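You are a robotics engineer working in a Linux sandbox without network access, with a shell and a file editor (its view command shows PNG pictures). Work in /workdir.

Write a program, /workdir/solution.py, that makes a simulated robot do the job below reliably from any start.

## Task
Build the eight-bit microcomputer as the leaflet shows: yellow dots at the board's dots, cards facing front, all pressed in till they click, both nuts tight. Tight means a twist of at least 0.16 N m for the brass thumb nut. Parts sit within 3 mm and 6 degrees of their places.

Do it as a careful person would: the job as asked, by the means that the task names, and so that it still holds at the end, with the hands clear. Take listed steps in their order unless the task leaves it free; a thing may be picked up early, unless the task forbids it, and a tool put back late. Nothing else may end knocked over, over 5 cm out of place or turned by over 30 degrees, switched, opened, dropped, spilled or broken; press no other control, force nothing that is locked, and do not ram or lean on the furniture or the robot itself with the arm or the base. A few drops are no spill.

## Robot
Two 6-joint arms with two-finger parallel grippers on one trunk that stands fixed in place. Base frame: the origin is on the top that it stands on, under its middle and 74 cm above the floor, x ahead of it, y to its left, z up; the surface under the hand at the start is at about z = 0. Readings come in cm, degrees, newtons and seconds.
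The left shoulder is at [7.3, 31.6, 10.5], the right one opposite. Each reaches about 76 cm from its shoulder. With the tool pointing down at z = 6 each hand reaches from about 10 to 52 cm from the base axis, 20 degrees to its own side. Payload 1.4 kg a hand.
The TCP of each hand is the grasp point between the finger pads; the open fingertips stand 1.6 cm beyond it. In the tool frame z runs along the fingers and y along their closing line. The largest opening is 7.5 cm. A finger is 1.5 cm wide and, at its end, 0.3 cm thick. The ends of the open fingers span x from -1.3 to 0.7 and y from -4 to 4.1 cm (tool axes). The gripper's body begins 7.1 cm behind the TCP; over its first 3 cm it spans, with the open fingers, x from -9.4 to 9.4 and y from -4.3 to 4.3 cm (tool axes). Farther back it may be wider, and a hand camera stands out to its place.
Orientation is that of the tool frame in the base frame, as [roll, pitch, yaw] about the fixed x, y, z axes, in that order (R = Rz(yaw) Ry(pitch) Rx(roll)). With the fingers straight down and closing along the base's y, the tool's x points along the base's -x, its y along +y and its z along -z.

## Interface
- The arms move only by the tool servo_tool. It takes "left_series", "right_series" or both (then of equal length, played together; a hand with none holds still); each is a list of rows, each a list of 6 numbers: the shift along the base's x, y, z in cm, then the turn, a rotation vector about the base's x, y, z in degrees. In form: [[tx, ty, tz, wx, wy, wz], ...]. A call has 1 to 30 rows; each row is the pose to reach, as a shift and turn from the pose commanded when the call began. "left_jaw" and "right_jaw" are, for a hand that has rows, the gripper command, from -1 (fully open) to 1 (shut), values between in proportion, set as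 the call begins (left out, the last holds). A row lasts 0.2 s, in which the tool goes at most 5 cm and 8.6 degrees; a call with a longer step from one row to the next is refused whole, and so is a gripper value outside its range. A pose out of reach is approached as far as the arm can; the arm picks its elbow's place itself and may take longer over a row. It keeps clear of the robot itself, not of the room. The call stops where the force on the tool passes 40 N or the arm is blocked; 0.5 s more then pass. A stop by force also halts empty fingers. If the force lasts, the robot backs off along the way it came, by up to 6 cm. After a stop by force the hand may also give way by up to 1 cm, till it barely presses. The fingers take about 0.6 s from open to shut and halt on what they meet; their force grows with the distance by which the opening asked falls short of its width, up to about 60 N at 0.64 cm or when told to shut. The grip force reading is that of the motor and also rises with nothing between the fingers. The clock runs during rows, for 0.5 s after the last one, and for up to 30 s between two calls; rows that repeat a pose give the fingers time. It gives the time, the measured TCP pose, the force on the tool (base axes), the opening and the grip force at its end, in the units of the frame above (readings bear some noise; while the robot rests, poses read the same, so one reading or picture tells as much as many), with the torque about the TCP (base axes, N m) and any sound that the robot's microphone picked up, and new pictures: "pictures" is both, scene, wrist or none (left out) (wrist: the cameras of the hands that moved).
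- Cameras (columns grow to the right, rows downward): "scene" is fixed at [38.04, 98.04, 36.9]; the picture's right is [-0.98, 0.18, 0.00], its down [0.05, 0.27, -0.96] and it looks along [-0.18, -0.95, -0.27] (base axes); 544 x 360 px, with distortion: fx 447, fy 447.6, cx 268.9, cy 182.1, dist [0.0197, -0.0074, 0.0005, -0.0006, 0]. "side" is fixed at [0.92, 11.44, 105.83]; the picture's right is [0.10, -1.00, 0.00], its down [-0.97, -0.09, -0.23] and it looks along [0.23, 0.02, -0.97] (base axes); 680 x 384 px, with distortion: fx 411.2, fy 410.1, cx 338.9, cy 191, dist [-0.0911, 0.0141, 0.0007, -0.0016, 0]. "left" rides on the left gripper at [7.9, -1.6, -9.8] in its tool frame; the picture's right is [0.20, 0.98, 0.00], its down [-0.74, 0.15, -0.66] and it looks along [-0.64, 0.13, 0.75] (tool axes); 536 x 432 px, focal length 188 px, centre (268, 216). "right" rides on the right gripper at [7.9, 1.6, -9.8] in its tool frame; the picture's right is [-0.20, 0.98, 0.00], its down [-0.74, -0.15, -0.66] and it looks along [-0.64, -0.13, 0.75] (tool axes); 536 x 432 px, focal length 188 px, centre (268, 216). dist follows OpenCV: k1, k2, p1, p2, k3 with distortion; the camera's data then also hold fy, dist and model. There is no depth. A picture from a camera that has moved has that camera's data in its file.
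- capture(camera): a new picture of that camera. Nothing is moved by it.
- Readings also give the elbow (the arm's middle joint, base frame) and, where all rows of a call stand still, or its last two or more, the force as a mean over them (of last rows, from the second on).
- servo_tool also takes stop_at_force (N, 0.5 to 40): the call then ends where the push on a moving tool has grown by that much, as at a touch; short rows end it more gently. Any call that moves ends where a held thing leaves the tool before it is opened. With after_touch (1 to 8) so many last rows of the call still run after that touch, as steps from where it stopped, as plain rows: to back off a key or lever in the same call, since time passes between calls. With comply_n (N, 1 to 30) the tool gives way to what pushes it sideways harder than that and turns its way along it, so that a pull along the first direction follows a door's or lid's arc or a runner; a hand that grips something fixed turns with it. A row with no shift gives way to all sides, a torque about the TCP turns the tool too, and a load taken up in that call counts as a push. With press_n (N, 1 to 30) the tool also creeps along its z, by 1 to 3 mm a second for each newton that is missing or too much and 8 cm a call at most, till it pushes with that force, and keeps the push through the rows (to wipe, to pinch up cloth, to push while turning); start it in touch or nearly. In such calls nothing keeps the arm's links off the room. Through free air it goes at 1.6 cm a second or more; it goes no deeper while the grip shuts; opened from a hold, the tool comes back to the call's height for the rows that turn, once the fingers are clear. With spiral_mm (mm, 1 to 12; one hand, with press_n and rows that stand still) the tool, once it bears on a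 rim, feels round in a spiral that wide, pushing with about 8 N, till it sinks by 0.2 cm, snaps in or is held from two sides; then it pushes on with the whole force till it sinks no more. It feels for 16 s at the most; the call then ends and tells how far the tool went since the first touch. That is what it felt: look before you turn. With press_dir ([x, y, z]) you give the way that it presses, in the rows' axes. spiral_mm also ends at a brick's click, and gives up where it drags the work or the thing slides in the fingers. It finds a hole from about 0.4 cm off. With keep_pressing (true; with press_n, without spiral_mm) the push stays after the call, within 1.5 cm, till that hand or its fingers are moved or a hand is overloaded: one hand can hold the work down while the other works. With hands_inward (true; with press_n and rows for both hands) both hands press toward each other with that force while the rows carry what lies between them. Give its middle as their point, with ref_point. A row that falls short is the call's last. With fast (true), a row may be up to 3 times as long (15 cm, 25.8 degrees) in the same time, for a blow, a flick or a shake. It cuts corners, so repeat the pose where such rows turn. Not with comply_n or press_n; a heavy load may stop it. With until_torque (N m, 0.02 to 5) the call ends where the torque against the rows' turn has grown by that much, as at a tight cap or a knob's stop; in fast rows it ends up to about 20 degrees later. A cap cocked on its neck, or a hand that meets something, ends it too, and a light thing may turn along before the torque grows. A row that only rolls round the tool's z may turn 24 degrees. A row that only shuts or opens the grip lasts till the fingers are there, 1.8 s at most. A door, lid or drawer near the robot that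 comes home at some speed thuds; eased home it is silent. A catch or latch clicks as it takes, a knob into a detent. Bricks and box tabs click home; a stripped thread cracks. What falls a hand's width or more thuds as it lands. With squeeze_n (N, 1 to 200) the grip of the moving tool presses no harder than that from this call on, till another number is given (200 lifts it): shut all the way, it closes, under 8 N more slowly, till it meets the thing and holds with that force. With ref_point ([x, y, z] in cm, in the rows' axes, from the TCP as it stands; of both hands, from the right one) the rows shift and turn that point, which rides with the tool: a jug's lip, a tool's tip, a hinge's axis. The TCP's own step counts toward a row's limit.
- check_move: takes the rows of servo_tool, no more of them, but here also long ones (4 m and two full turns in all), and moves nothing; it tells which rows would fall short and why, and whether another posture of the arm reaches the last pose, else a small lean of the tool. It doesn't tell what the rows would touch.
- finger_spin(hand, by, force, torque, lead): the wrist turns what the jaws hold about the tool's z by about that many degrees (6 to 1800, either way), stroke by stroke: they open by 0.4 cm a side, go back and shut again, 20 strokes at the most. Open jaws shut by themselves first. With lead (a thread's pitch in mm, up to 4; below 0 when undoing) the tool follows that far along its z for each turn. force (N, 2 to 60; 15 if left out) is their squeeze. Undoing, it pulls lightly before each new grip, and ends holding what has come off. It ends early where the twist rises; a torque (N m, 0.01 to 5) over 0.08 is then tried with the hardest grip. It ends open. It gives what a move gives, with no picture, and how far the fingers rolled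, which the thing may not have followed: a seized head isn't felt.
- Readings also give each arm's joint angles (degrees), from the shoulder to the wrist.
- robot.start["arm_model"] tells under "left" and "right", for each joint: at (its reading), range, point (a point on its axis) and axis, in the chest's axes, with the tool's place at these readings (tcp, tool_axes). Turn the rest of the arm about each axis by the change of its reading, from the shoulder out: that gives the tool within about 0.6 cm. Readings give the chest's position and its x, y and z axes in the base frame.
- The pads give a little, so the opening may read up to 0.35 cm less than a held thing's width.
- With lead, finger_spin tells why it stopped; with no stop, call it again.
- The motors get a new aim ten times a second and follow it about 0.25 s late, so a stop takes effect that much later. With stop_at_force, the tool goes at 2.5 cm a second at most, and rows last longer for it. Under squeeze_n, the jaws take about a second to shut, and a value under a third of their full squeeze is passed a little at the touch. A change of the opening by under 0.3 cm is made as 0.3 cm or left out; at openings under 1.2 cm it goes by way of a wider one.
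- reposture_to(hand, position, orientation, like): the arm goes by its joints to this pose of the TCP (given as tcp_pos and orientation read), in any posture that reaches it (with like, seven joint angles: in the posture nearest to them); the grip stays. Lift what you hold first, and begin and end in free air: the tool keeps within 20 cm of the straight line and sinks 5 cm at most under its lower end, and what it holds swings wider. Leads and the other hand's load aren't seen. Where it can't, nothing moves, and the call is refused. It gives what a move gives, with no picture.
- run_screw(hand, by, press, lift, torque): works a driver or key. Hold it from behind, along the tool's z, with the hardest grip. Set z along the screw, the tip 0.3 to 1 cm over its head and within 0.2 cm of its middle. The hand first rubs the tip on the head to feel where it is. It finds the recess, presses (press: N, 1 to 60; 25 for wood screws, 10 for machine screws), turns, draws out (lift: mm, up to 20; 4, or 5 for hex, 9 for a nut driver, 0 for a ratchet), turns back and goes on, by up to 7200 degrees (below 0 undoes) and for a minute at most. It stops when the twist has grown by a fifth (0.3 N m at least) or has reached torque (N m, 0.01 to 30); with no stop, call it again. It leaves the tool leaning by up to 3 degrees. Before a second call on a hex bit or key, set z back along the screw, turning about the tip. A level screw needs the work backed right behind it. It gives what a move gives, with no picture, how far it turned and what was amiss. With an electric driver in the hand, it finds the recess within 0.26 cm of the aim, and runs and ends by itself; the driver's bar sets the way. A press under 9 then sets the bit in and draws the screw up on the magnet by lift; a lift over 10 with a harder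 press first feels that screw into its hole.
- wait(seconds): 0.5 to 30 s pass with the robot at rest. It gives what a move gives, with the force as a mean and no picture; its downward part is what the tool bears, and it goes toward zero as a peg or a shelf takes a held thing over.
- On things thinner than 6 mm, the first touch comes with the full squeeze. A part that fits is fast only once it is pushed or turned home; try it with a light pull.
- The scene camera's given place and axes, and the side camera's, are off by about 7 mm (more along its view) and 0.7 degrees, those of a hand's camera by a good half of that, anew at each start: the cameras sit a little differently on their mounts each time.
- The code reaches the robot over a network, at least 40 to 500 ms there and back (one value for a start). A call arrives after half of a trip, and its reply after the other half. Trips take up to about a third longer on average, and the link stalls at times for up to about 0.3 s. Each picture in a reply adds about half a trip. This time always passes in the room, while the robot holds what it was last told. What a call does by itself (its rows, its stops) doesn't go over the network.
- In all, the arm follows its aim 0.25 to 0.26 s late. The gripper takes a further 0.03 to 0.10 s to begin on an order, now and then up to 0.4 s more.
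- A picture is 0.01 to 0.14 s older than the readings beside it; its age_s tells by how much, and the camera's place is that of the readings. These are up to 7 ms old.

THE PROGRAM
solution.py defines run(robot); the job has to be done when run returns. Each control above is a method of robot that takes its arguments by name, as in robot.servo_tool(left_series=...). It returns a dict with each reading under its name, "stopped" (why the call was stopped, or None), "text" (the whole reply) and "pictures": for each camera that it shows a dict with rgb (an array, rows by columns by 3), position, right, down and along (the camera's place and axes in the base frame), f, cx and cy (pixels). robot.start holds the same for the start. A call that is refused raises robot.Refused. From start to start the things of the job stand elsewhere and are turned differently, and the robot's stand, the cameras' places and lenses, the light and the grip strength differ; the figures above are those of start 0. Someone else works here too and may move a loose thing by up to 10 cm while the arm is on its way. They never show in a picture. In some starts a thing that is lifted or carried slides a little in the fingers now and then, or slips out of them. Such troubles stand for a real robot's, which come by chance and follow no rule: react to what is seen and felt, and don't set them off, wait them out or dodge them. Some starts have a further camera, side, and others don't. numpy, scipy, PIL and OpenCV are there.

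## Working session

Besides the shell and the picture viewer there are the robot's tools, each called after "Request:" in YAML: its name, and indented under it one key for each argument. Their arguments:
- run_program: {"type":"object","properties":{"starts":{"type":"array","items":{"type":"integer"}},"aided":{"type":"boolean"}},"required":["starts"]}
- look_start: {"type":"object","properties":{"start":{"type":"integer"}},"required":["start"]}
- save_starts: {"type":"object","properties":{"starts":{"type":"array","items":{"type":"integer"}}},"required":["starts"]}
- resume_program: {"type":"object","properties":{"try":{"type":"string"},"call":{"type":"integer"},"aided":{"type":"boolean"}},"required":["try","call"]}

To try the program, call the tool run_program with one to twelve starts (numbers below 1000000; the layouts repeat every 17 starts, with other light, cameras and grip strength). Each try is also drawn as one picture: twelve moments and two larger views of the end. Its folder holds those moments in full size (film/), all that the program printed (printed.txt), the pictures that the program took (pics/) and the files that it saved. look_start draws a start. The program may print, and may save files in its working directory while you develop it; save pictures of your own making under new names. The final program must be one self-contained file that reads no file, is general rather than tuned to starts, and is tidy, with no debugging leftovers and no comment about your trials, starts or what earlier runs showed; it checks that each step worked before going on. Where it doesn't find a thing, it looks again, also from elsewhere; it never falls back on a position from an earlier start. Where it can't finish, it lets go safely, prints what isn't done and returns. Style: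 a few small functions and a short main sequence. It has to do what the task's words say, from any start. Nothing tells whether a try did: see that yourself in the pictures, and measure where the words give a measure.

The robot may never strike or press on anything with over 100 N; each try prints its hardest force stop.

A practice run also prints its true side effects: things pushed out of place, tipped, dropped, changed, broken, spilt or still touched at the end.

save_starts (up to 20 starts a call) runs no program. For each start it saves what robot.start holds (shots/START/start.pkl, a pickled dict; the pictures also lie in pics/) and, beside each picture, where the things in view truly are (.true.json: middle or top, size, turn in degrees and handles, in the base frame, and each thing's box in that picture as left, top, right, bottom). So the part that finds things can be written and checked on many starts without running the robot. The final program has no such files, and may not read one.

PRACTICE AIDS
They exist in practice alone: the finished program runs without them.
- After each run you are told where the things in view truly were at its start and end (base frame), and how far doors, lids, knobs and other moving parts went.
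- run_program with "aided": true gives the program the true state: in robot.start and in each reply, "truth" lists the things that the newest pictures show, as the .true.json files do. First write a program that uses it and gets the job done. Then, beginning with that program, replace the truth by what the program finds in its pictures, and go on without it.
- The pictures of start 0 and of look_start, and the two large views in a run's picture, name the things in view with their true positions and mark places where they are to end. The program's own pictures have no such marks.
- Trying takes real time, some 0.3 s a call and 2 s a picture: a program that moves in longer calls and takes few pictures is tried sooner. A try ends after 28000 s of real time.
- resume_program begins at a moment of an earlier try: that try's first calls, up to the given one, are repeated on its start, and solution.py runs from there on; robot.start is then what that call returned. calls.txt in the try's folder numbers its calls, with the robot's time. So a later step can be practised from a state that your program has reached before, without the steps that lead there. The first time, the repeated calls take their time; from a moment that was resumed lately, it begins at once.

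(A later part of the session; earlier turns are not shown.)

```bash
cd /workdir; cat src/h_fitting.py; cat dev.py; cat mk.py; cat plantest.py
```

```text
# ---------------------------------------------------------------- fitting

# Where a part is tried in turn, in units of its play: along the way it may slide in the pads, and along their closing line.
FEELING = [(0, 0), (1, 0), (-1, 0), (0, 1), (0, -1), (2, 0), (-2, 0), (1, 1), (-1, -1), (1, -1), (-1, 1), (3, 0), (-3, 0)]


def look_at_board(bench, arm, reach=0, watch=True):
    arm.snap()
    if not bench.see_stand(arm, bench.board, reach) and not bench.see_stand(arm, bench.board, 3):
        raise Setback("the board is not where it was")
    if arm.held and watch:
        bench.see_held(arm)


def offset_from(bench, part, T):
    """Where a part is from a pose on the board."""
    return (inv(bench.board.pose) @ part.pose)[:3, 3] - T[:3, 3]


def land(bench, arm, T, height, within, watch=True):
    """Steers the held part to that height over a pose on the board and lets it down lightly."""
    part = arm.held
    arm.go(bench.board.pose @ up(height + 0.7) @ T @ inv(part.local), 1)
    look_at_board(bench, arm, 0, watch)
    for _ in range(4):
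        arm.settle(bench.board.pose @ up(height) @ T @ inv(part.local), part.local[:3, 3], within / 2)
        look_at_board(bench, arm, 0, watch)
        if norm(offset_from(bench, part, T)[:2]) < within:
            break
    arm.lower(offset_from(bench, part, T)[2] + 0.6)
    arm.push(part.nudge, part.local[:3, 3])
    look_at_board(bench, arm, 0, watch)
    return offset_from(bench, part, T)


def lift(arm, height):
    arm.push(0)
    arm.go(up(height) @ arm.pose, 1)


def gauge(bench, arm, mouth, both_ends):
    """Sets the held part on solid ground beside its seat, which tells how high it sits in the fingers.

    A card that is set on both ends of its slot tells how it leans, too.
    """
    part, errors = arm.held, {}
    rests = {side: pose(np.multiply(part.rest, [side, -np.sign(mouth[1, 3]), 1])) @ mouth for side in (1, -1)}
    costs = {side: arm.hindrance(bench.board.pose @ rest @ inv(part.local)) for side, rest in rests.items()}
    for side in sorted(costs, key=costs.get)[:1 + (both_ends and max(costs.values()) < np.inf)]:
        arm.go(bench.board.pose @ up(1.3 - part.rest[2]) @ rests[side] @ inv(part.local), 1)
        errors[side] = land(bench, arm, rests[side], 0.6 + 0.4 * both_ends, 0.2)[2]
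        if abs(errors[side]) > 0.85 + 0.45 * both_ends:
            raise Setback("the %s sits badly in the fingers" % part.name)
        lift(arm, 1 - part.rest[2] + 0.4 * both_ends)
    error = np.mean(list(errors.values()))
    if len(errors) == 2:
        part.local = part.local @ pose([0, 0, 5.5], [0, np.degrees((errors[1] - errors[-1]) / 4.7), 0]) @ up(-5.5 - error)
    else:
        correct_height(arm, part, -error)


def insert(bench, arm, part, both_ends):
    """Steers the held part over its seat and feels about till it has entered; gives the seat."""
    seat = part.seat @ easiest(bench, arm, part, bench.board.pose @ part.seat, part.depth + 1.5)
    mouth, gauged = up(part.depth) @ seat, None
    hover(bench, arm, bench.board.pose @ mouth @ inv(part.local), 2.5)
    look_at_board(bench, arm, 3)
    for again in [0] + [1] * 7:
        if gauged is None:
            gauge(bench, arm, mouth, both_ends)
            gauged = part.local
        aside = (mouth @ part.pads())[:3, :2] @ FEELING[part.landings % len(FEELING)] * part.play * again
        part.landings += again
        miss = land(bench, arm, pose(aside) @ mouth, 0.3, 0.09, watch=part.kind != "bar")  # its holes blend with the studs
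        slid = max(norm((part.local - gauged)[:3, 3]) - 0.1, 0)
        if part.fast or (miss[2] < -part.entry - slid * (slid > 0.1) and norm(miss[:2]) < 0.45):
            return seat
        gauged = None if slid > 0.1 else gauged
        lift(arm, 0.8 - min(miss[2], 0))
    raise Setback("the %s does not enter" % part.name)


def press_home(arm, part, point, most):
    """Presses harder and harder till it clicks, or the arm feels that much."""
    for force in range(10, most + 8, 3):
        arm.push(force, point)
        if part.fast or arm.force > most:
            break
    arm.push(0)


def press_top(bench, arm, part):
    """Presses on the middle of a part that stands in its seat, with the lower corners of the fingertips."""
    corner = min(([x, 0, FINGERTIP[2]] for x in (-0.56, 0.71)), key=lambda point: apply(arm.pose, point)[2])
    arm.jaws(np.clip(part.width / 2 - 0.4, 0, 1.2))
    for _ in range(3):
        look_at_board(bench, arm)
        above = apply(bench.board.pose @ part.seat, [0, 0, part.top + part.depth + 0.45])
        T = pose(above - apply(arm.pose, corner)) @ arm.pose
        if norm(T[:3, 3] - arm.pose[:3, 3]) < 0.15:
            break
        arm.settle(T, corner, 0.08)
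    arm.lower(1.2)
    press_home(arm, part, corner, 29)
    arm.go(up(1.5) @ arm.pose, 1)
    if not part.fast:
        raise Setback("the %s did not click" % part.name)


def start_thread(arm, part):
    """Turns a nut that rests on its stud, pressing lightly, so that it stays on when the fingers open."""
    axis, path = pose(part.pose[:3, 3]), []
    for T in axis @ flat(0, 0, -np.arange(0, 151, 15)) @ inv(axis) @ arm.pose:
        if room(arm.solve(T)) < 3 or arm.hindrance(T) == np.inf:
            break
        path.append(arm.solve(T))
    part.fast, part.turned = True, 15 * len(path)
    arm.follow(path, press=4)


def strokes(bench, part):
    """The arm, and the tool poses in the board's frame, for the longest clockwise stroke on a nut."""
    options = []
    for arm in bench.arms:
        for tilt in range(-35, 36, 5):
            tools = np.array([part.seat @ hold(0.5, -yaw, tilt) for yaw in range(0, 720, TURN)])
            free = room(joints_for(arm.side, bench.board.pose @ up(0.5) @ tools) - arm.errors[:6]) > 5
            for run in np.split(np.arange(len(free)), np.flatnonzero(~free)):
                if len(run) > 6:
                    options.append((min(len(run), 38) * 0.9 ** (abs(tilt) / 5 + 5 * part.failed[arm]), arm, tools[run[1:38]]))
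    for limit in (1, np.inf):
        for _, arm, tools in sorted(options, key=lambda option: -option[0]):
            if all(hindrance(bench, arm, part, bench.board.pose @ T) < limit for T in [*tools[::6], tools[-1]]):
                return arm, tools
    raise Setback("no arm can turn the %s" % part.name)


def stroke(bench, arm, part, tools):
    """Grips a nut, turns it through the tool poses or till it resists, and opens; true if it resisted."""
    arm.settle(bench.board.pose @ tools[0], FINGERTIP, 0.1)
    look_at_board(bench, arm)
    path = np.array([arm.solve(bench.board.pose @ T) for T in tools])
    arm.follow(path[:1])
    arm.jaws(0, 50)
    part.fast = abs(arm.gap - part.width) < 0.3
    if not part.fast:
        raise Setback("the %s is not on its stud" % part.name)
    with suppress(Slip):
        arm.follow(path[1:], **(dict(press=4, until_torque=0.45) if part.turned < 360 else dict(until_torque=0.25)))
        for q in path[norm(path - arm.read, axis=1).argmin() + 1:]:
            if arm.twist < TIGHT:
                arm.follow([q])
    twist, reached = arm.twist, norm(path - arm.read, axis=1).argmin()
    part.turned += TURN * reached
    arm.push(0)
    arm.jaws(5)
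    if arm.astray:
        arm.resync()
    arm.follow(path[reached::-1])
    return twist >= TIGHT


def tighten(bench, part):
    """Runs a nut down its thread, till it resists with well over the twist that is asked, and does so in a new grip too."""
    arm, tools = strokes(bench, part)
    part.chosen, resisted_at = [arm], -np.inf
    hover(bench, arm, bench.board.pose @ tools[0], 2)
    arm.jaws(5)
    look_at_board(bench, arm, 3)
    for _ in range(2 * THREAD // (TURN * len(tools)) + 5):
        if stroke(bench, arm, part, tools) and part.turned > THREAD:
            if part.turned - resisted_at < 40:
                return arm.go(up(1.8) @ arm.pose, 1)
            resisted_at = part.turned
    raise Setback("the %s does not get tight" % part.name)


def place(bench, arm, part):
    """Puts the held part into its seat and presses it home: through the grip, then from above."""
    seat = insert(bench, arm, part, both_ends=part.kind == "card" and bool(part.failed))
    if part.kind == "bar":
        arm.lower(offset_from(bench, part, seat)[2] + 0.4)
        arm.push(part.nudge, part.local[:3, 3])
        if offset_from(bench, part, seat)[2] > 0.35:
            raise Setback("the bar does not go down")
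    if part.kind == "nut":
        start_thread(arm, part)
    if part.clicks and not part.fast:
        press_home(arm, part, part.local[:3, 3], 15 if part.kind == "chip" else 25)
    if part.kind == "card" and not part.fast and not part.failed:
        raise Setback("the %s may stand askew" % part.name)
    let_go(bench, arm, bench.board)
    part.local = seat
    if part.clicks and not part.fast:
        press_top(bench, arm, part)


def fit(bench, part):
    if not part.fast and part.host not in bench.arms:
        fetch(bench, part)
    if not part.fast:
        place(bench, part.host, part)
    part.host, part.local = bench.board, part.seat
    if part.kind == "nut":
        tighten(bench, part)
    part.done = True


# ---------------------------------------------------------------- the job

def back_off(bench, arm):
    """Frees a hand and lifts it; a part that has slipped from its fingers lies somewhere below."""
    if arm.held and (arm.held.fast or arm.gap < arm.held.width - 0.4):
        arm.held.put(arm.held.pose)
        arm.held = None
    with suppress(OutOfReach):
        if not arm.held and arm.gap < 6:
            arm.jaws(arm.gap + 1.2)
        if arm.lowest() < 14:
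            arm.follow(bench.rise(arm, arm.read, arm.lowest() + 3.5), 1)
    arm.resync()


def by_seat(bench, part):
    """Looks whether a part that was last known near its seat lies in it or close by."""
    last = part.host, part.local
    if norm((part.pose - bench.board.pose @ part.seat)[:2, 3]) < 5:
        view = look_toward(bench, (bench.board.pose @ part.seat)[:3, 3], 17)
        bench.see_stand(view, bench.board, 3)
        part.host, part.local = bench.board, up(0.5 * part.depth) @ part.seat
        seen = bench.see_part(view, part, 1.5, 0.5 * part.depth)
        if part.kind == "nut":
            seen = part.fast = seen and norm((part.local - part.seat)[:2, 3]) < 0.5
        if part.kind == "card":
            part.local = up(0.5 * part.depth) @ part.seat
        if seen:
            return True
    part.host, part.local = last
    return False


def locate(bench, part):
    """Finds a part again that is not where it was thought to be."""
    if part.kind != "chip" and part.host is not bench.rack and by_seat(bench, part):
        return
    if part.kind == "bar":
        part.put(flat(*part.pose[:2, 3], yaw_of(part.pose)))
        find(bench, part)
    elif part.kind == "card":
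        if part.host is None:
            part.host, part.local = part.source
        find(bench, part.host)
    else:
        nearby = part.pose[:3, 3] * [1, 1, 0] + [[0, 0, 0], *grid([-6, 6], [-6, 6], [0])]
        find_loose(bench, [part], [*nearby, *apply(bench.tray.pose, OVER_TRAY[:2])])


def recover(bench, part, attempt):
    """After a setback, finds out again where things are, and has the part ready for a new try."""
    for arm in bench.arms:
        back_off(bench, arm)
    part.failed.update(part.chosen)
    if part.fast:
        part.host, part.local = bench.board, part.seat
        find(bench, bench.board)
    elif part.host in bench.arms:
        find(bench, bench.board)
        if part.source[0] is not bench.board and (part.kind != "card" or attempt == 4):
            set_down(bench, part.host, *part.source)
    else:
        locate(bench, part)


def persist(bench, part):
    """Fits a part, with a few new tries where something goes wrong."""
    for arm in bench.arms:
        arm.work = part
    for attempt in range(10):
        try:
            if attempt:
                recover(bench, part, attempt)
            return fit(bench, part)
        except Setback as setback:
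            last = setback
    raise last


def withdraw(bench):
    """Puts back what is still held and takes both hands clear."""
    for arm in bench.arms:
        back_off(bench, arm)
        if arm.held:
            set_down(bench, arm, *arm.held.source)
    bench.make_way()


def run(robot):
    bench = Bench(robot)
    try:
        survey(bench)
        for part in bench.parts:
            persist(bench, part)
    except (Setback, robot.Refused) as setback:
        print("Stopped: %s. Not fitted: %s." % (setback, ", ".join(part.name for part in bench.parts if not part.done)))
    try:
        withdraw(bench)
    except (Setback, robot.Refused) as setback:
        print("The hands are not parked: %s." % setback)
import sys,pickle,time,os,traceback,zlib
sys.path.insert(0,'/workdir')
import prog
from prog import *
np.set_printoptions(precision=2,suppress=True,linewidth=200)
LOG=open('log.txt','w');ROBOT=[None];N=[0];LAST={};T0=time.time()
def now(): return getattr(ROBOT[0],'_n',1)-1+N[0]
def say(*a): print('[%s]'%now(),*[str(x).replace('np.float64','') for x in a],file=LOG,flush=True)
def wrap(cls,name):
    def deco(f):
        old=getattr(cls,name)
        setattr(cls,name,lambda *a,**k:f(old,*a,**k));return f
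    return deco
@wrap(Arm,'note')
def _(old,s,o):
    old(s,o);ROBOT[0]=s.robot;s.F=np.array(o[s.side+'_ft_force']);s.M=np.array(o[s.side+'_wrist_torque']);s.t=o['time'];s.ff=o[s.side+'_finger_force']
    extra=[l for l in o['text'].split('\n') if not any(l.startswith(x) for x in('time','left_','right_','chest','left joints','right joints','truth','stops so','stopped'))]
    if (extra or o['stopped']) and o is not s.robot.start: say('  !!',o['stopped'],extra)
Arm.__getstate__=lambda s:{k:v for k,v in s.__dict__.items() if k not in('robot','image')}
Arm.__copy__=lambda s:(lambda c:(c.__dict__.update(s.__dict__),c)[1])(Arm.__new__(Arm))
@wrap(Arm,'snap')
def _(old,s):
    robot=s.robot;got=[]
    class Spy:
        def capture(_,**k): got.append(robot.capture(**k));return got[0]
    s.robot=Spy();old(s);s.robot=robot;s.n=now();s.truth=got[0].get('truth')
    LAST.setdefault('snaps',[]).append(dict(n=s.n,side=s.side,read=s.read,gap=s.gap,mount=s.mount,gain=s.gain,errors=s.errors.copy(),truth=s.truth,held=s.held and (s.held.name,s.held.local)))
def draw(image,hidden,model,T,z=2,crop=(0,0,536,262)):
    im=cv2.resize(np.ascontiguousarray(image.astype(np.uint8)[...,::-1]),None,fx=z,fy=z,interpolation=cv2.INTER_CUBIC)
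    pts,out,step=model.edges(T,hidden)
    if len(pts):
        uv,n,w=nearest_edges(image,T,pts,out,step,1);r=((uv-pixels(apply(T,pts)))*n).sum(1);w=w/(1+(r/.45)**2)**2
        for p,k in zip((pixels(apply(T,pts))+.5)*z-.5,w): cv2.circle(im,tuple(int(round(a*16)) for a in p),10,(255,255,0) if k>.3 else (0,0,255),-1,cv2.LINE_AA,4)
    return im[crop[1]*z:crop[3]*z,crop[0]*z:crop[2]*z][::-1,::-1]
@wrap(prog,'track')
def _(old,image,hidden,model,start,*a):
    T,q=old(image,hidden,model,start,*a);LAST['track']=(image,hidden,model,T);LAST['q']=q;return T,q
def dump(tag,z=2,crop=(0,0,536,262)):
    cv2.imwrite('%04d_%s.jpg'%(now(),tag.replace(' ','_')),draw(*LAST['track'],z=z,crop=crop),[1,88])
def _keep(arm,thing): LAST.setdefault('fits',[]).append(dict(n=arm.n,side=arm.side,name=thing.name,T=LAST['track'][3],q=LAST['q'],on={p.name:p.local for p in BENCH[0].parts if p.host is thing},host=getattr(thing.host,'name',None) or getattr(thing.host,'side',None)))
BENCH=[None]
@wrap(Arm,'settle')
def _(old,s,T,point,*a,**k):
    n=now();r=old(s,T,point,*a,**k);say('   settle',now()-n,apply(s.pose,point)-apply(T,point),split(inv(T)@s.pose)[3:],'bias',s.bias);return r
@wrap(Arm,'push')
def _(old,s,F,*a):
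    P=s.pose;r=old(s,F,*a)
    if F: say('   push',F,s.F,apply(s.pose,FINGERTIP)-apply(P,FINGERTIP))
@wrap(Arm,'jaws')
def _(old,s,gap,*a):
    old(s,gap,*a)
    if gap==0: say('   grip',s.gap,s.ff)
@wrap(Arm,'follow')
def _(old,s,path,*a,**k):
    old(s,path,*a,**k)
    if k or (len(path)==1 and s.gap<2.5 and not s.held): say('   turn',s.twist,s.aim-s.read,s.gap)
@wrap(prog,'plan')
def _(old,b,part):
    t=time.time();r=old(b,part);g=r[1];say(' plan',part.name,r[0].side,'tilt %.0f'%np.degrees(np.arccos(-g[2,2])),r[0].solve(part.pose@g),None if r[2] is None else split(r[2]),'%.1fs'%(time.time()-t));return r
@wrap(prog,'strokes')
def _(old,b,part):
    r=old(b,part);say(' strokes',r[0].side,len(r[1])*6,'tilt %.0f'%np.degrees(np.arccos(-r[1][0][2,2])));return r
@wrap(prog,'stroke')
def _(old,b,arm,part,tools):
    r=old(b,arm,part,tools);say('  stroke',r,part.turned);return r
@wrap(prog,'start_thread')
def _(old,arm,part):
    P=arm.pose;old(arm,part);say('  started',part.turned,arm.F,arm.twist,'dz %.2f'%(apply(arm.pose,FINGERTIP)-apply(P,FINGERTIP))[2])
@wrap(prog,'opening')
def _(old,b,part,T):
    r=old(b,part,T);say('   opening +%.1f'%(r-part.width));return r
for name in('insert','press_top','tighten','set_down','grip','gauge','swivel','recover','locate','withdraw'):
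    wrap(prog,name)(lambda old,*a,name=name,**k:(say(' '+name),old(*a,**k))[1])
@wrap(prog,'gauge')
def _(old,b,arm,mouth,both):
    both=both or arm.held.name=='blue card';L=arm.held.local;old(b,arm,mouth,both)
    if both: say('  gauged both',split(inv(L)@arm.held.local))
@wrap(prog,'fit')
def _(old,b,part):
    BENCH[0]=b;save(b);say('FIT',part.name,'real %.0f cpu %.0f'%(time.time()-T0,time.process_time()))
    try: return old(b,part)
    except Setback as e: say('SETBACK',e);raise
@wrap(prog,'recover')
def _(old,b,part,*a):
    try: return old(b,part,*a)
    except Setback as e: say('SETBACK in recover',e);raise
@wrap(prog,'best')
def _(old,fits):
    r=old(fits);LAST['best']=r;return r
def note_fit(arm,thing,kind):
    f=LAST['best']
    LAST.setdefault('fits',[]).append(dict(n=arm.n,side=arm.side,name=thing.name,kind=kind,T=inv(arm.camera)@thing.pose,q=f.quality,w=f.worth,on={p.name:p.local for p in BENCH[0].parts if p.host is thing},host=getattr(thing.host,'name',None) or getattr(thing.host,'side',None)))
@wrap(Bench,'see_stand')
def _(old,b,arm,stand,reach=0):
    BENCH[0]=b;P=stand.pose;r=old(b,arm,stand,reach);f=LAST['best'];note_fit(arm,stand,'stand')
    say('    see',stand.name,'' if r else 'NOT','w %.2f q %.2f'%f[:2],reach or '',split(inv(P)@stand.pose));return r
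@wrap(Bench,'see_part')
def _(old,b,arm,part,*a):
    P=part.pose;r=old(b,arm,part,*a);f=LAST['best'];note_fit(arm,part,'part')
    say('    see',part.name,'' if r else 'NOT','w %.2f q %.2f'%f[:2],split(inv(P)@part.pose)[[0,1,2,5]]);return r
@wrap(Bench,'see_held')
def _(old,b,arm):
    part=arm.held;P=part.pose;old(b,arm);f=LAST['best'];note_fit(arm,part,'held')
    tr=true_rel(getattr(arm,'truth',None),part);e=split(inv(b.board.pose@part.seat)@part.pose)
    say('    held','w %.2f q %.2f'%f[:2],'moved %.2f'%norm((part.pose-P)[:3,3]),'rel',e[[0,1,2,5]],'true',tr)
@wrap(prog,'land')
def _(old,b,arm,T,*a,**k):
    r=old(b,arm,T,*a,**k);say('  landed',(T-arm.held.seat)[:3,3],'miss',r,'true',true_rel(getattr(arm,'truth',None),arm.held));return r
@wrap(prog,'correct_height')
def _(old,arm,part,rise): say('  height %.2f'%rise);old(arm,part,rise)
@wrap(Arm,'hindrance')
def _(old,s,T):
    robot=s.robot;got=[]
    class Spy:
        def check_move(_,**k): got.append(robot.check_move(**k));return got[0]
    s.robot=Spy();r=old(s,T);s.robot=robot
    if r or 'short' in got[0]['text']: say('   hindrance',s.side,s.solve(T),r,got[0]['text'][:200])
    return r
@wrap(prog,'by_seat')
def _(old,b,part):
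    r=old(b,part);say('  by_seat',r,split(inv(b.board.pose@part.seat)@part.pose));return r
@wrap(prog,'line_up')
def _(old,b,view,guess):
    r=old(b,view,guess);say('  line_up %.2f/%.2f'%r[:2],split(inv(guess)@r.pose),[round(c.local[1,3]/4.2) for c in b.rack.cards]);return r
@wrap(Arm,'listen')
def _(old,s,o):
    old(s,o)
    if 'heard' in o['text'] and s.side+'_tcp_pos' not in o: say('  !! heard in capture',o['text'][-60:])
@wrap(Bench,'sight')
def _(old,b,arm,thing,places,slack,tries=1,*a,**k):
    r=old(b,arm,thing,places,slack,tries,*a,**k)
    if tries==5: say('  confirm',thing.name,['%.2f/%.2f'%f[:2] for f in r],split(max(r,key=lambda f:f.worth).pose) if r else '')
    return r
@wrap(Arm,'calibrate')
def _(old,s,views): old(s,views);say('mount',s.side,split(s.mount@inv(MOUNTS[s.side])),'gain',s.gain)
@wrap(prog,'facing')
def _(old,view,card):
    r=old(view,card)
    if r: say('    facing',card.name,'%.2f'%r)
    return r
@wrap(prog,'find_loose')
def _(old,b,parts,points):
    old(b,parts,points)
    for p in parts: say('  found',p.name,getattr(p.host,'name',None),split(p.local)[[0,1,2,5]])
@wrap(prog,'survey')
def _(old,b):
    BENCH[0]=b;old(b);say('SURVEYED',[split(t.pose)[[0,1,5]] for t in b.stands+[b.parts[12]]],[round(c.local[1,3],1) for c in b.rack.cards])
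def save(b,name='state'): open('%s_%d.pkl'%(name,now()),'wb').write(zlib.compress(pickle.dumps(b)))
def finish():
    pickle.dump({k:LAST.get(k) for k in('snaps','fits')},open('data.pkl','wb'));say('END real %.0f cpu %.0f'%(time.time()-T0,time.process_time()))
def load(f):
    b=pickle.loads(zlib.decompress(open('/workdir/runs/'+f,'rb').read()))
    for k,a in enumerate(b.arms): a.errors=b.state[10*k:10*k+10]
    return b
def resume(robot,f):
    b=load(f);N[0]=int(f[:-4].split('_')[-1])
    for a in b.arms: a.robot=robot;a.note(robot.start)
    return b
LAY=pickle.load(open('/workdir/layouts.pkl','rb'))
def layout(robot):
    B=[t for t in robot.start['truth'] if 'main' in t['name']][0]
    return min(range(17),key=lambda k:norm(np.array([t for t in LAY[k] if 'main' in t['name']][0]['centre'])-B['centre']))
def cheat(b,lay):
    L=LAY[lay]
    g=lambda n:[flat(*t['centre'][:2],t['yaw'],t['foot_top_z'][0]) for t in L if n in t['name']]
    b.board.put(g('main')[0]);b.tray.put(g('processor')[0]@flat(3.09,-4.77,0,-.4));b.rack.put(g('red c')[0]@flat(0,.12,0,-.8))
    src=[g('processor')[0],*g('memory'),g('window')[0],g('timer')[0],g('clock')[0],g('relay')[0]]+[g(c[0].split()[0]+' c')[0]@pose([0,.12,0],[2.3,0,0]) for c in CARDS]+g('bar')+g('nut')
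    for p,T in zip(b.parts,src): p.put(T,dict(chip=b.tray,nut=b.tray,card=b.rack,bar=None)[p.kind])
def true_rel(truth,part):
    B=[t for t in truth or [] if 'main' in t['name']]
    if not B: return None
    S=flat(*B[0]['centre'][:2],B[0]['yaw'])@part.seat
    w=part.name.split();key=w[0]+' c' if part.kind=='card' else w[-2] if w[-1]=='chip' else w[-1]
    C=[t for t in truth if key in t['name']]
    if not C: return None
    c=min(C,key=lambda t:norm(t['centre'][:2]-S[:2,3]))
    return np.r_[apply(inv(S),[*c['centre'][:2],c['foot_top_z'][0]]),(c['yaw']-B[0]['yaw']+180)%360-180,c['tilt']]
# builds a self-contained solution.py with the dev logging appended
import re
p=open('prog.py').read();d=open('dev.py').read()
d=d.replace("sys.path.insert(0,'/workdir')\nimport prog\nfrom prog import *\n",'''class _G:
    def __getattr__(s,k): return globals()[k]
    def __setattr__(s,k,v): globals()[k]=v
prog=_G()
''')
d=d[:d.index("def load(f)")]+d[d.index("def true_rel"):]
d=d.replace("def save(b,name='state'): open","def save(b,name='state'): 0 and open")
open('solution.py','w').write(p+'\n\n'+d+'''
_run=run
def run(robot):
  try: _run(robot)
  except Exception: say(traceback.format_exc());print('crash')
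  finally: finish()
''')
from ev import *
Arm.hindrance=lambda s,T:(ASK.append(1),0 if np.min(norm(apply(T,HAND)[:,:2]-SHOULDERS[s.side][:2],axis=1))>6.5 else np.inf)[1]
Bench.make_way=lambda *a:None
for lay in map(int,sys.argv[1:]):
    b=Bench(R());cheat(b,lay);b.rack.home=b.rack.pose;out=[];t0=time.time();ASK=[]
    for p in b.parts:
        s=''
        try:
            for _ in range(3):
                a,g,spot=prog.plan(b,p);s+='%s%.0f'%(a.side[0],np.degrees(np.arccos(-g[2,2])))
                if spot is None: break
                if p.kind=='card': s+='[%.0f]'%(yaw_of(spot)-yaw_of(p.pose));b.rack.put(spot@inv(p.local))
                else: p.put(spot)
                s+='>'
        except Setback: s+='FAIL'
        p.put(b.board.pose@p.seat,b.board)
        if p.kind=='nut':
            try: a,t=prog.strokes(b,p);s+='(%s%.0f:%d)'%(a.side[0],np.degrees(np.arccos(-t[0][2,2])),6*len(t))
            except Setback: s+='(FAIL)'
        out.append(s)
    print(lay,' '.join(out[:7]),'|',' '.join(out[7:12]),'|',' '.join(out[12:]),'%.0fs'%(time.time()-t0),len(ASK),flush=True)
```

```bash
cd /workdir; nproc; cat edit.py; cat build.sh; cat smoke.py | head -80; (for g in "0 1 2 3 4" "5 6 7 8" "9 10 11 12" "13 14 15 16"; do OMP_NUM_THREADS=1 python plantest.py $g > /tmp/pt0_${g%% *}.txt & done; wait); cat /tmp/pt0_0.txt /tmp/pt0_5.txt /tmp/pt0_9.txt /tmp/pt0_13.txt
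```

```text
2
def sub(f,a,b,n=1):
    f='/workdir/src/'+f;s=open(f).read();assert a in s,(f,a);open(f,'w').write(s.replace(a,b,n))
def between(f,a,b,new):
    f='/workdir/src/'+f;s=open(f).read();i=s.index(a);j=s.index(b,i) if b else len(s);open(f,'w').write(s[:i]+new+s[j:])
#!/bin/sh
cd /workdir; cat src/*.py > prog.py
# kinematic fake robot: catches Python errors in the main flow. usage: smoke.py LAYOUT [p_fail]
import os,sys;os.makedirs('/tmp/smoke',exist_ok=True);os.chdir('/tmp/smoke');sys.path.insert(0,'/workdir')
import dev,prog,random,glob
from dev import *
from PIL import Image
lay=int(sys.argv[1]);PF=float(sys.argv[2]) if len(sys.argv)>2 else 0
class Fake:
    class Refused(Exception): pass
    def __init__(s):
        s.q={k:PARKED[k].copy() for k in PARKED};s.cmd={k:chain(k,s.q[k])[-1] for k in s.q};s.gap=dict(left=7.5,right=7.5);s._n=1;s.tw=0;s.start=s.reply()
    def reply(s,text='',stopped=None):
        o=dict(text=text,stopped=stopped,time=0);s._n+=1
        for k in s.q:
            T=chain(k,s.q[k])[-1];o|={k+'_tcp_pos':T[:3,3],k+'_orientation':Rotation.from_matrix(T[:3,:3]).as_euler('xyz',True),k+'_finger_gap':s.gap[k],k+'_ft_force':[0,0,0],k+'_wrist_torque':[0,0,s.tw],k+'_finger_force':0}
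        return o
    def check_move(s,**k): return s.reply()
    def reposture_to(s,hand,**k): s.cmd[hand]=chain(hand,s.q[hand])[-1];return s.reply()
    def capture(s,camera): return s.reply()|dict(pictures={camera:dict(rgb=np.array(Image.open('/workdir/start0/pics/000_%s.png'%camera).convert('RGB')))})
    def servo_tool(s,**k):
        side='left' if 'left_series' in k else 'right';rows=np.array(k[side+'_series']);b=BENCH[0];arm=b.arms[side=='right'];p=arm.work;text=''
        assert len(rows)<=30
        d=np.diff(np.vstack([np.zeros(6),rows]),axis=0);assert norm(d[:,:3],axis=1).max()<5
        if 'until_torque' in k and p.turned>2100: s.tw=.5;s.cmd[side]=chain(side,s.q[side])[-1];return s.reply('','torque')
        T=pose(turn=rows[-1,3:])@s.cmd[side];T[:3,3]=s.cmd[side][:3,3]+rows[-1,:3];s.cmd[side]=T
        e=joints_for(side,T)-DROOP;st=[f.name for f in traceback.extract_stack()];s.q[side]=q=s.q[side] if 'push' in st else np.clip(s.q[side],e-FRICTION,e+FRICTION)
        P=arm.tool_at(q);low=0
        if arm.held:
            rel=(inv(b.board.pose@p.seat)@P@p.local)[:3,3]
            if 'gauge' in st: low=p.depth+p.rest[2]-rel[2]
            elif 'insert' in st or 'place' in st: low=(0 if p.kind=='bar' else p.depth-.3)-rel[2]
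            elif 'set_down' in st: low=(.8 if p.kind=='card' else 0)-(P@p.local)[2,3]
        elif 'feel_ground' in st: low=p.pose[2,3]-apply(P,FINGERTIP)[2]
        if low>0: s.q[side]=arm.solve(up(low)@P)
        if 'press_home' in st and random.random()<.2: text='heard: click'
        if side+'_jaw' in k: s.gap[side]=3.75*(1-k[side+'_jaw']) or p.width
        s.tw=.5*('stroke' in st and p.turned>2100)
        if p and random.random()<PF: return s.reply('',random.choice(['stopped by force','held thing left the tool']))
        return s.reply(text)
real=prog.survey
def survey(b):
    BENCH[0]=b
    try: real(b) if len(sys.argv)>3 else [prog.look_around(b,a) for a in b.arms]
    except Setback as e: print('survey',e)
    cheat(b,lay);b.rack.home=b.rack.pose
prog.survey=survey
Bench.see_stand=Bench.see_part=lambda *a:True;Bench.see_held=lambda *a:None;prog.sort_cards=lambda *a:None;dev.save=lambda b:None
if len(sys.argv)<4:
    prog.confirm=lambda b,t,g:prog.look_toward(b,g[:3,3])
    def loose(b,parts,points):
        for p in parts:
            prog.look_toward(b,points[0],12)
            if p.host is None and p.source: p.host,p.local=p.source
    prog.find_loose=loose
r=Fake();prog.run(r);print('calls',r._n,[p.name for p in BENCH[0].parts if not p.done]);os.system('grep SETBACK log.txt | cut -d" " -f3- | sort | uniq -c')
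0 l5 l15 l5 l5 r10 r15 r5 | l5 l5 l5 l5 l5 | l5 l15(l10:168) l5(l0:222) 20s 44
1 r5 r5 r5 r5 r5 r5 r5 | l5 l20 l5 l5 l5 | l5 r20(l5:222) r10(l0:222) 20s 47
2 l10 l15 l5 l5 r5 r15 r5 | l5 l5 l5 l5 l5 | l5 l25(l5:222) l10(l0:222) 17s 50
3 r25 r10 r20 r5 r10 r5 r5 | l5 l5 l5 l5 l5 | l5 r20(l0:222) r5(r0:222) 20s 46
4 l15 l20 l5 l5 r5 r10 r5 | l5 l5 l5 l5 l5 | l5 r5>l5(l0:222) l20(l5:222) 12s 58
5 r5 r5 l5 l5 r5 r5 l5 | l5 l5 l5 l5 l5[21]>l10 | l5 l25(l0:222) r25(r30:114) 21s 195
6 l5 l20 l5 l5 r5>l5 l15 r5>l20 | l5 l5 l5 l5 l5 | l5 r15(l0:222) l5(l0:222) 24s 86
7 l5 l5 l5 l5 l5 l15 l5 | l5[21]>l5 l10 l5 l5 l5 | l5 l5(l5:222) l5(l0:222) 18s 58
8 r10 r10 r5 r5 r5 r5 r5 | l5 l5 l5 l5 l5 | l5 r5>l5(l0:222) r25(l0:222) 20s 50
9 r5 r5 r5 r5 r5 r5 r5 | l10 l5 l5 l5 l5 | l10 r20(l15:138) r5(l0:222) 20s 44
10 l15 r25 l5 l5 r5 r10 r5 | l5 l25 l5 l5 l5 | l5 r5>l5(l5:222) l10(l0:222) 22s 54
11 l5 l5 l5 l5 l5 l5 l5 | l5 l5 l5 l5 l5 | l5 l5(l5:222) l5(l0:222) 18s 46
12 r5 r5 r5 r20>r5 r5 r5 r15 | l15 l10 l10 l5 l5 | r15 r25(l25:138) r5(r0:222) 22s 54
13 r5 r5 r5 r5 r5 r5 r5 | l15 l15 l10 l10 l5 | r10 r20(r25:126) r5(r0:222) 22s 45
14 r5>l5 r5>l5 r5>l5 r5>l5 r5>l5 r5>l5 r10>l5 | l10 l10 l15 l15 l20 | l15 r5(r0:222) r15(r20:138) 31s 73
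15 l5 l5 l5 l5 l5 r5 l5 | l5 l5 l5 l5 l5 | l5 l15(l0:222) l5(l0:222) 19s 46
16 r5 r5 r5 r30>r5 r5 r5 r30>r5 | l5 l5 l5 l5 l5 | l5 r5(l0:222) r5(r0:222) 17s 63
```

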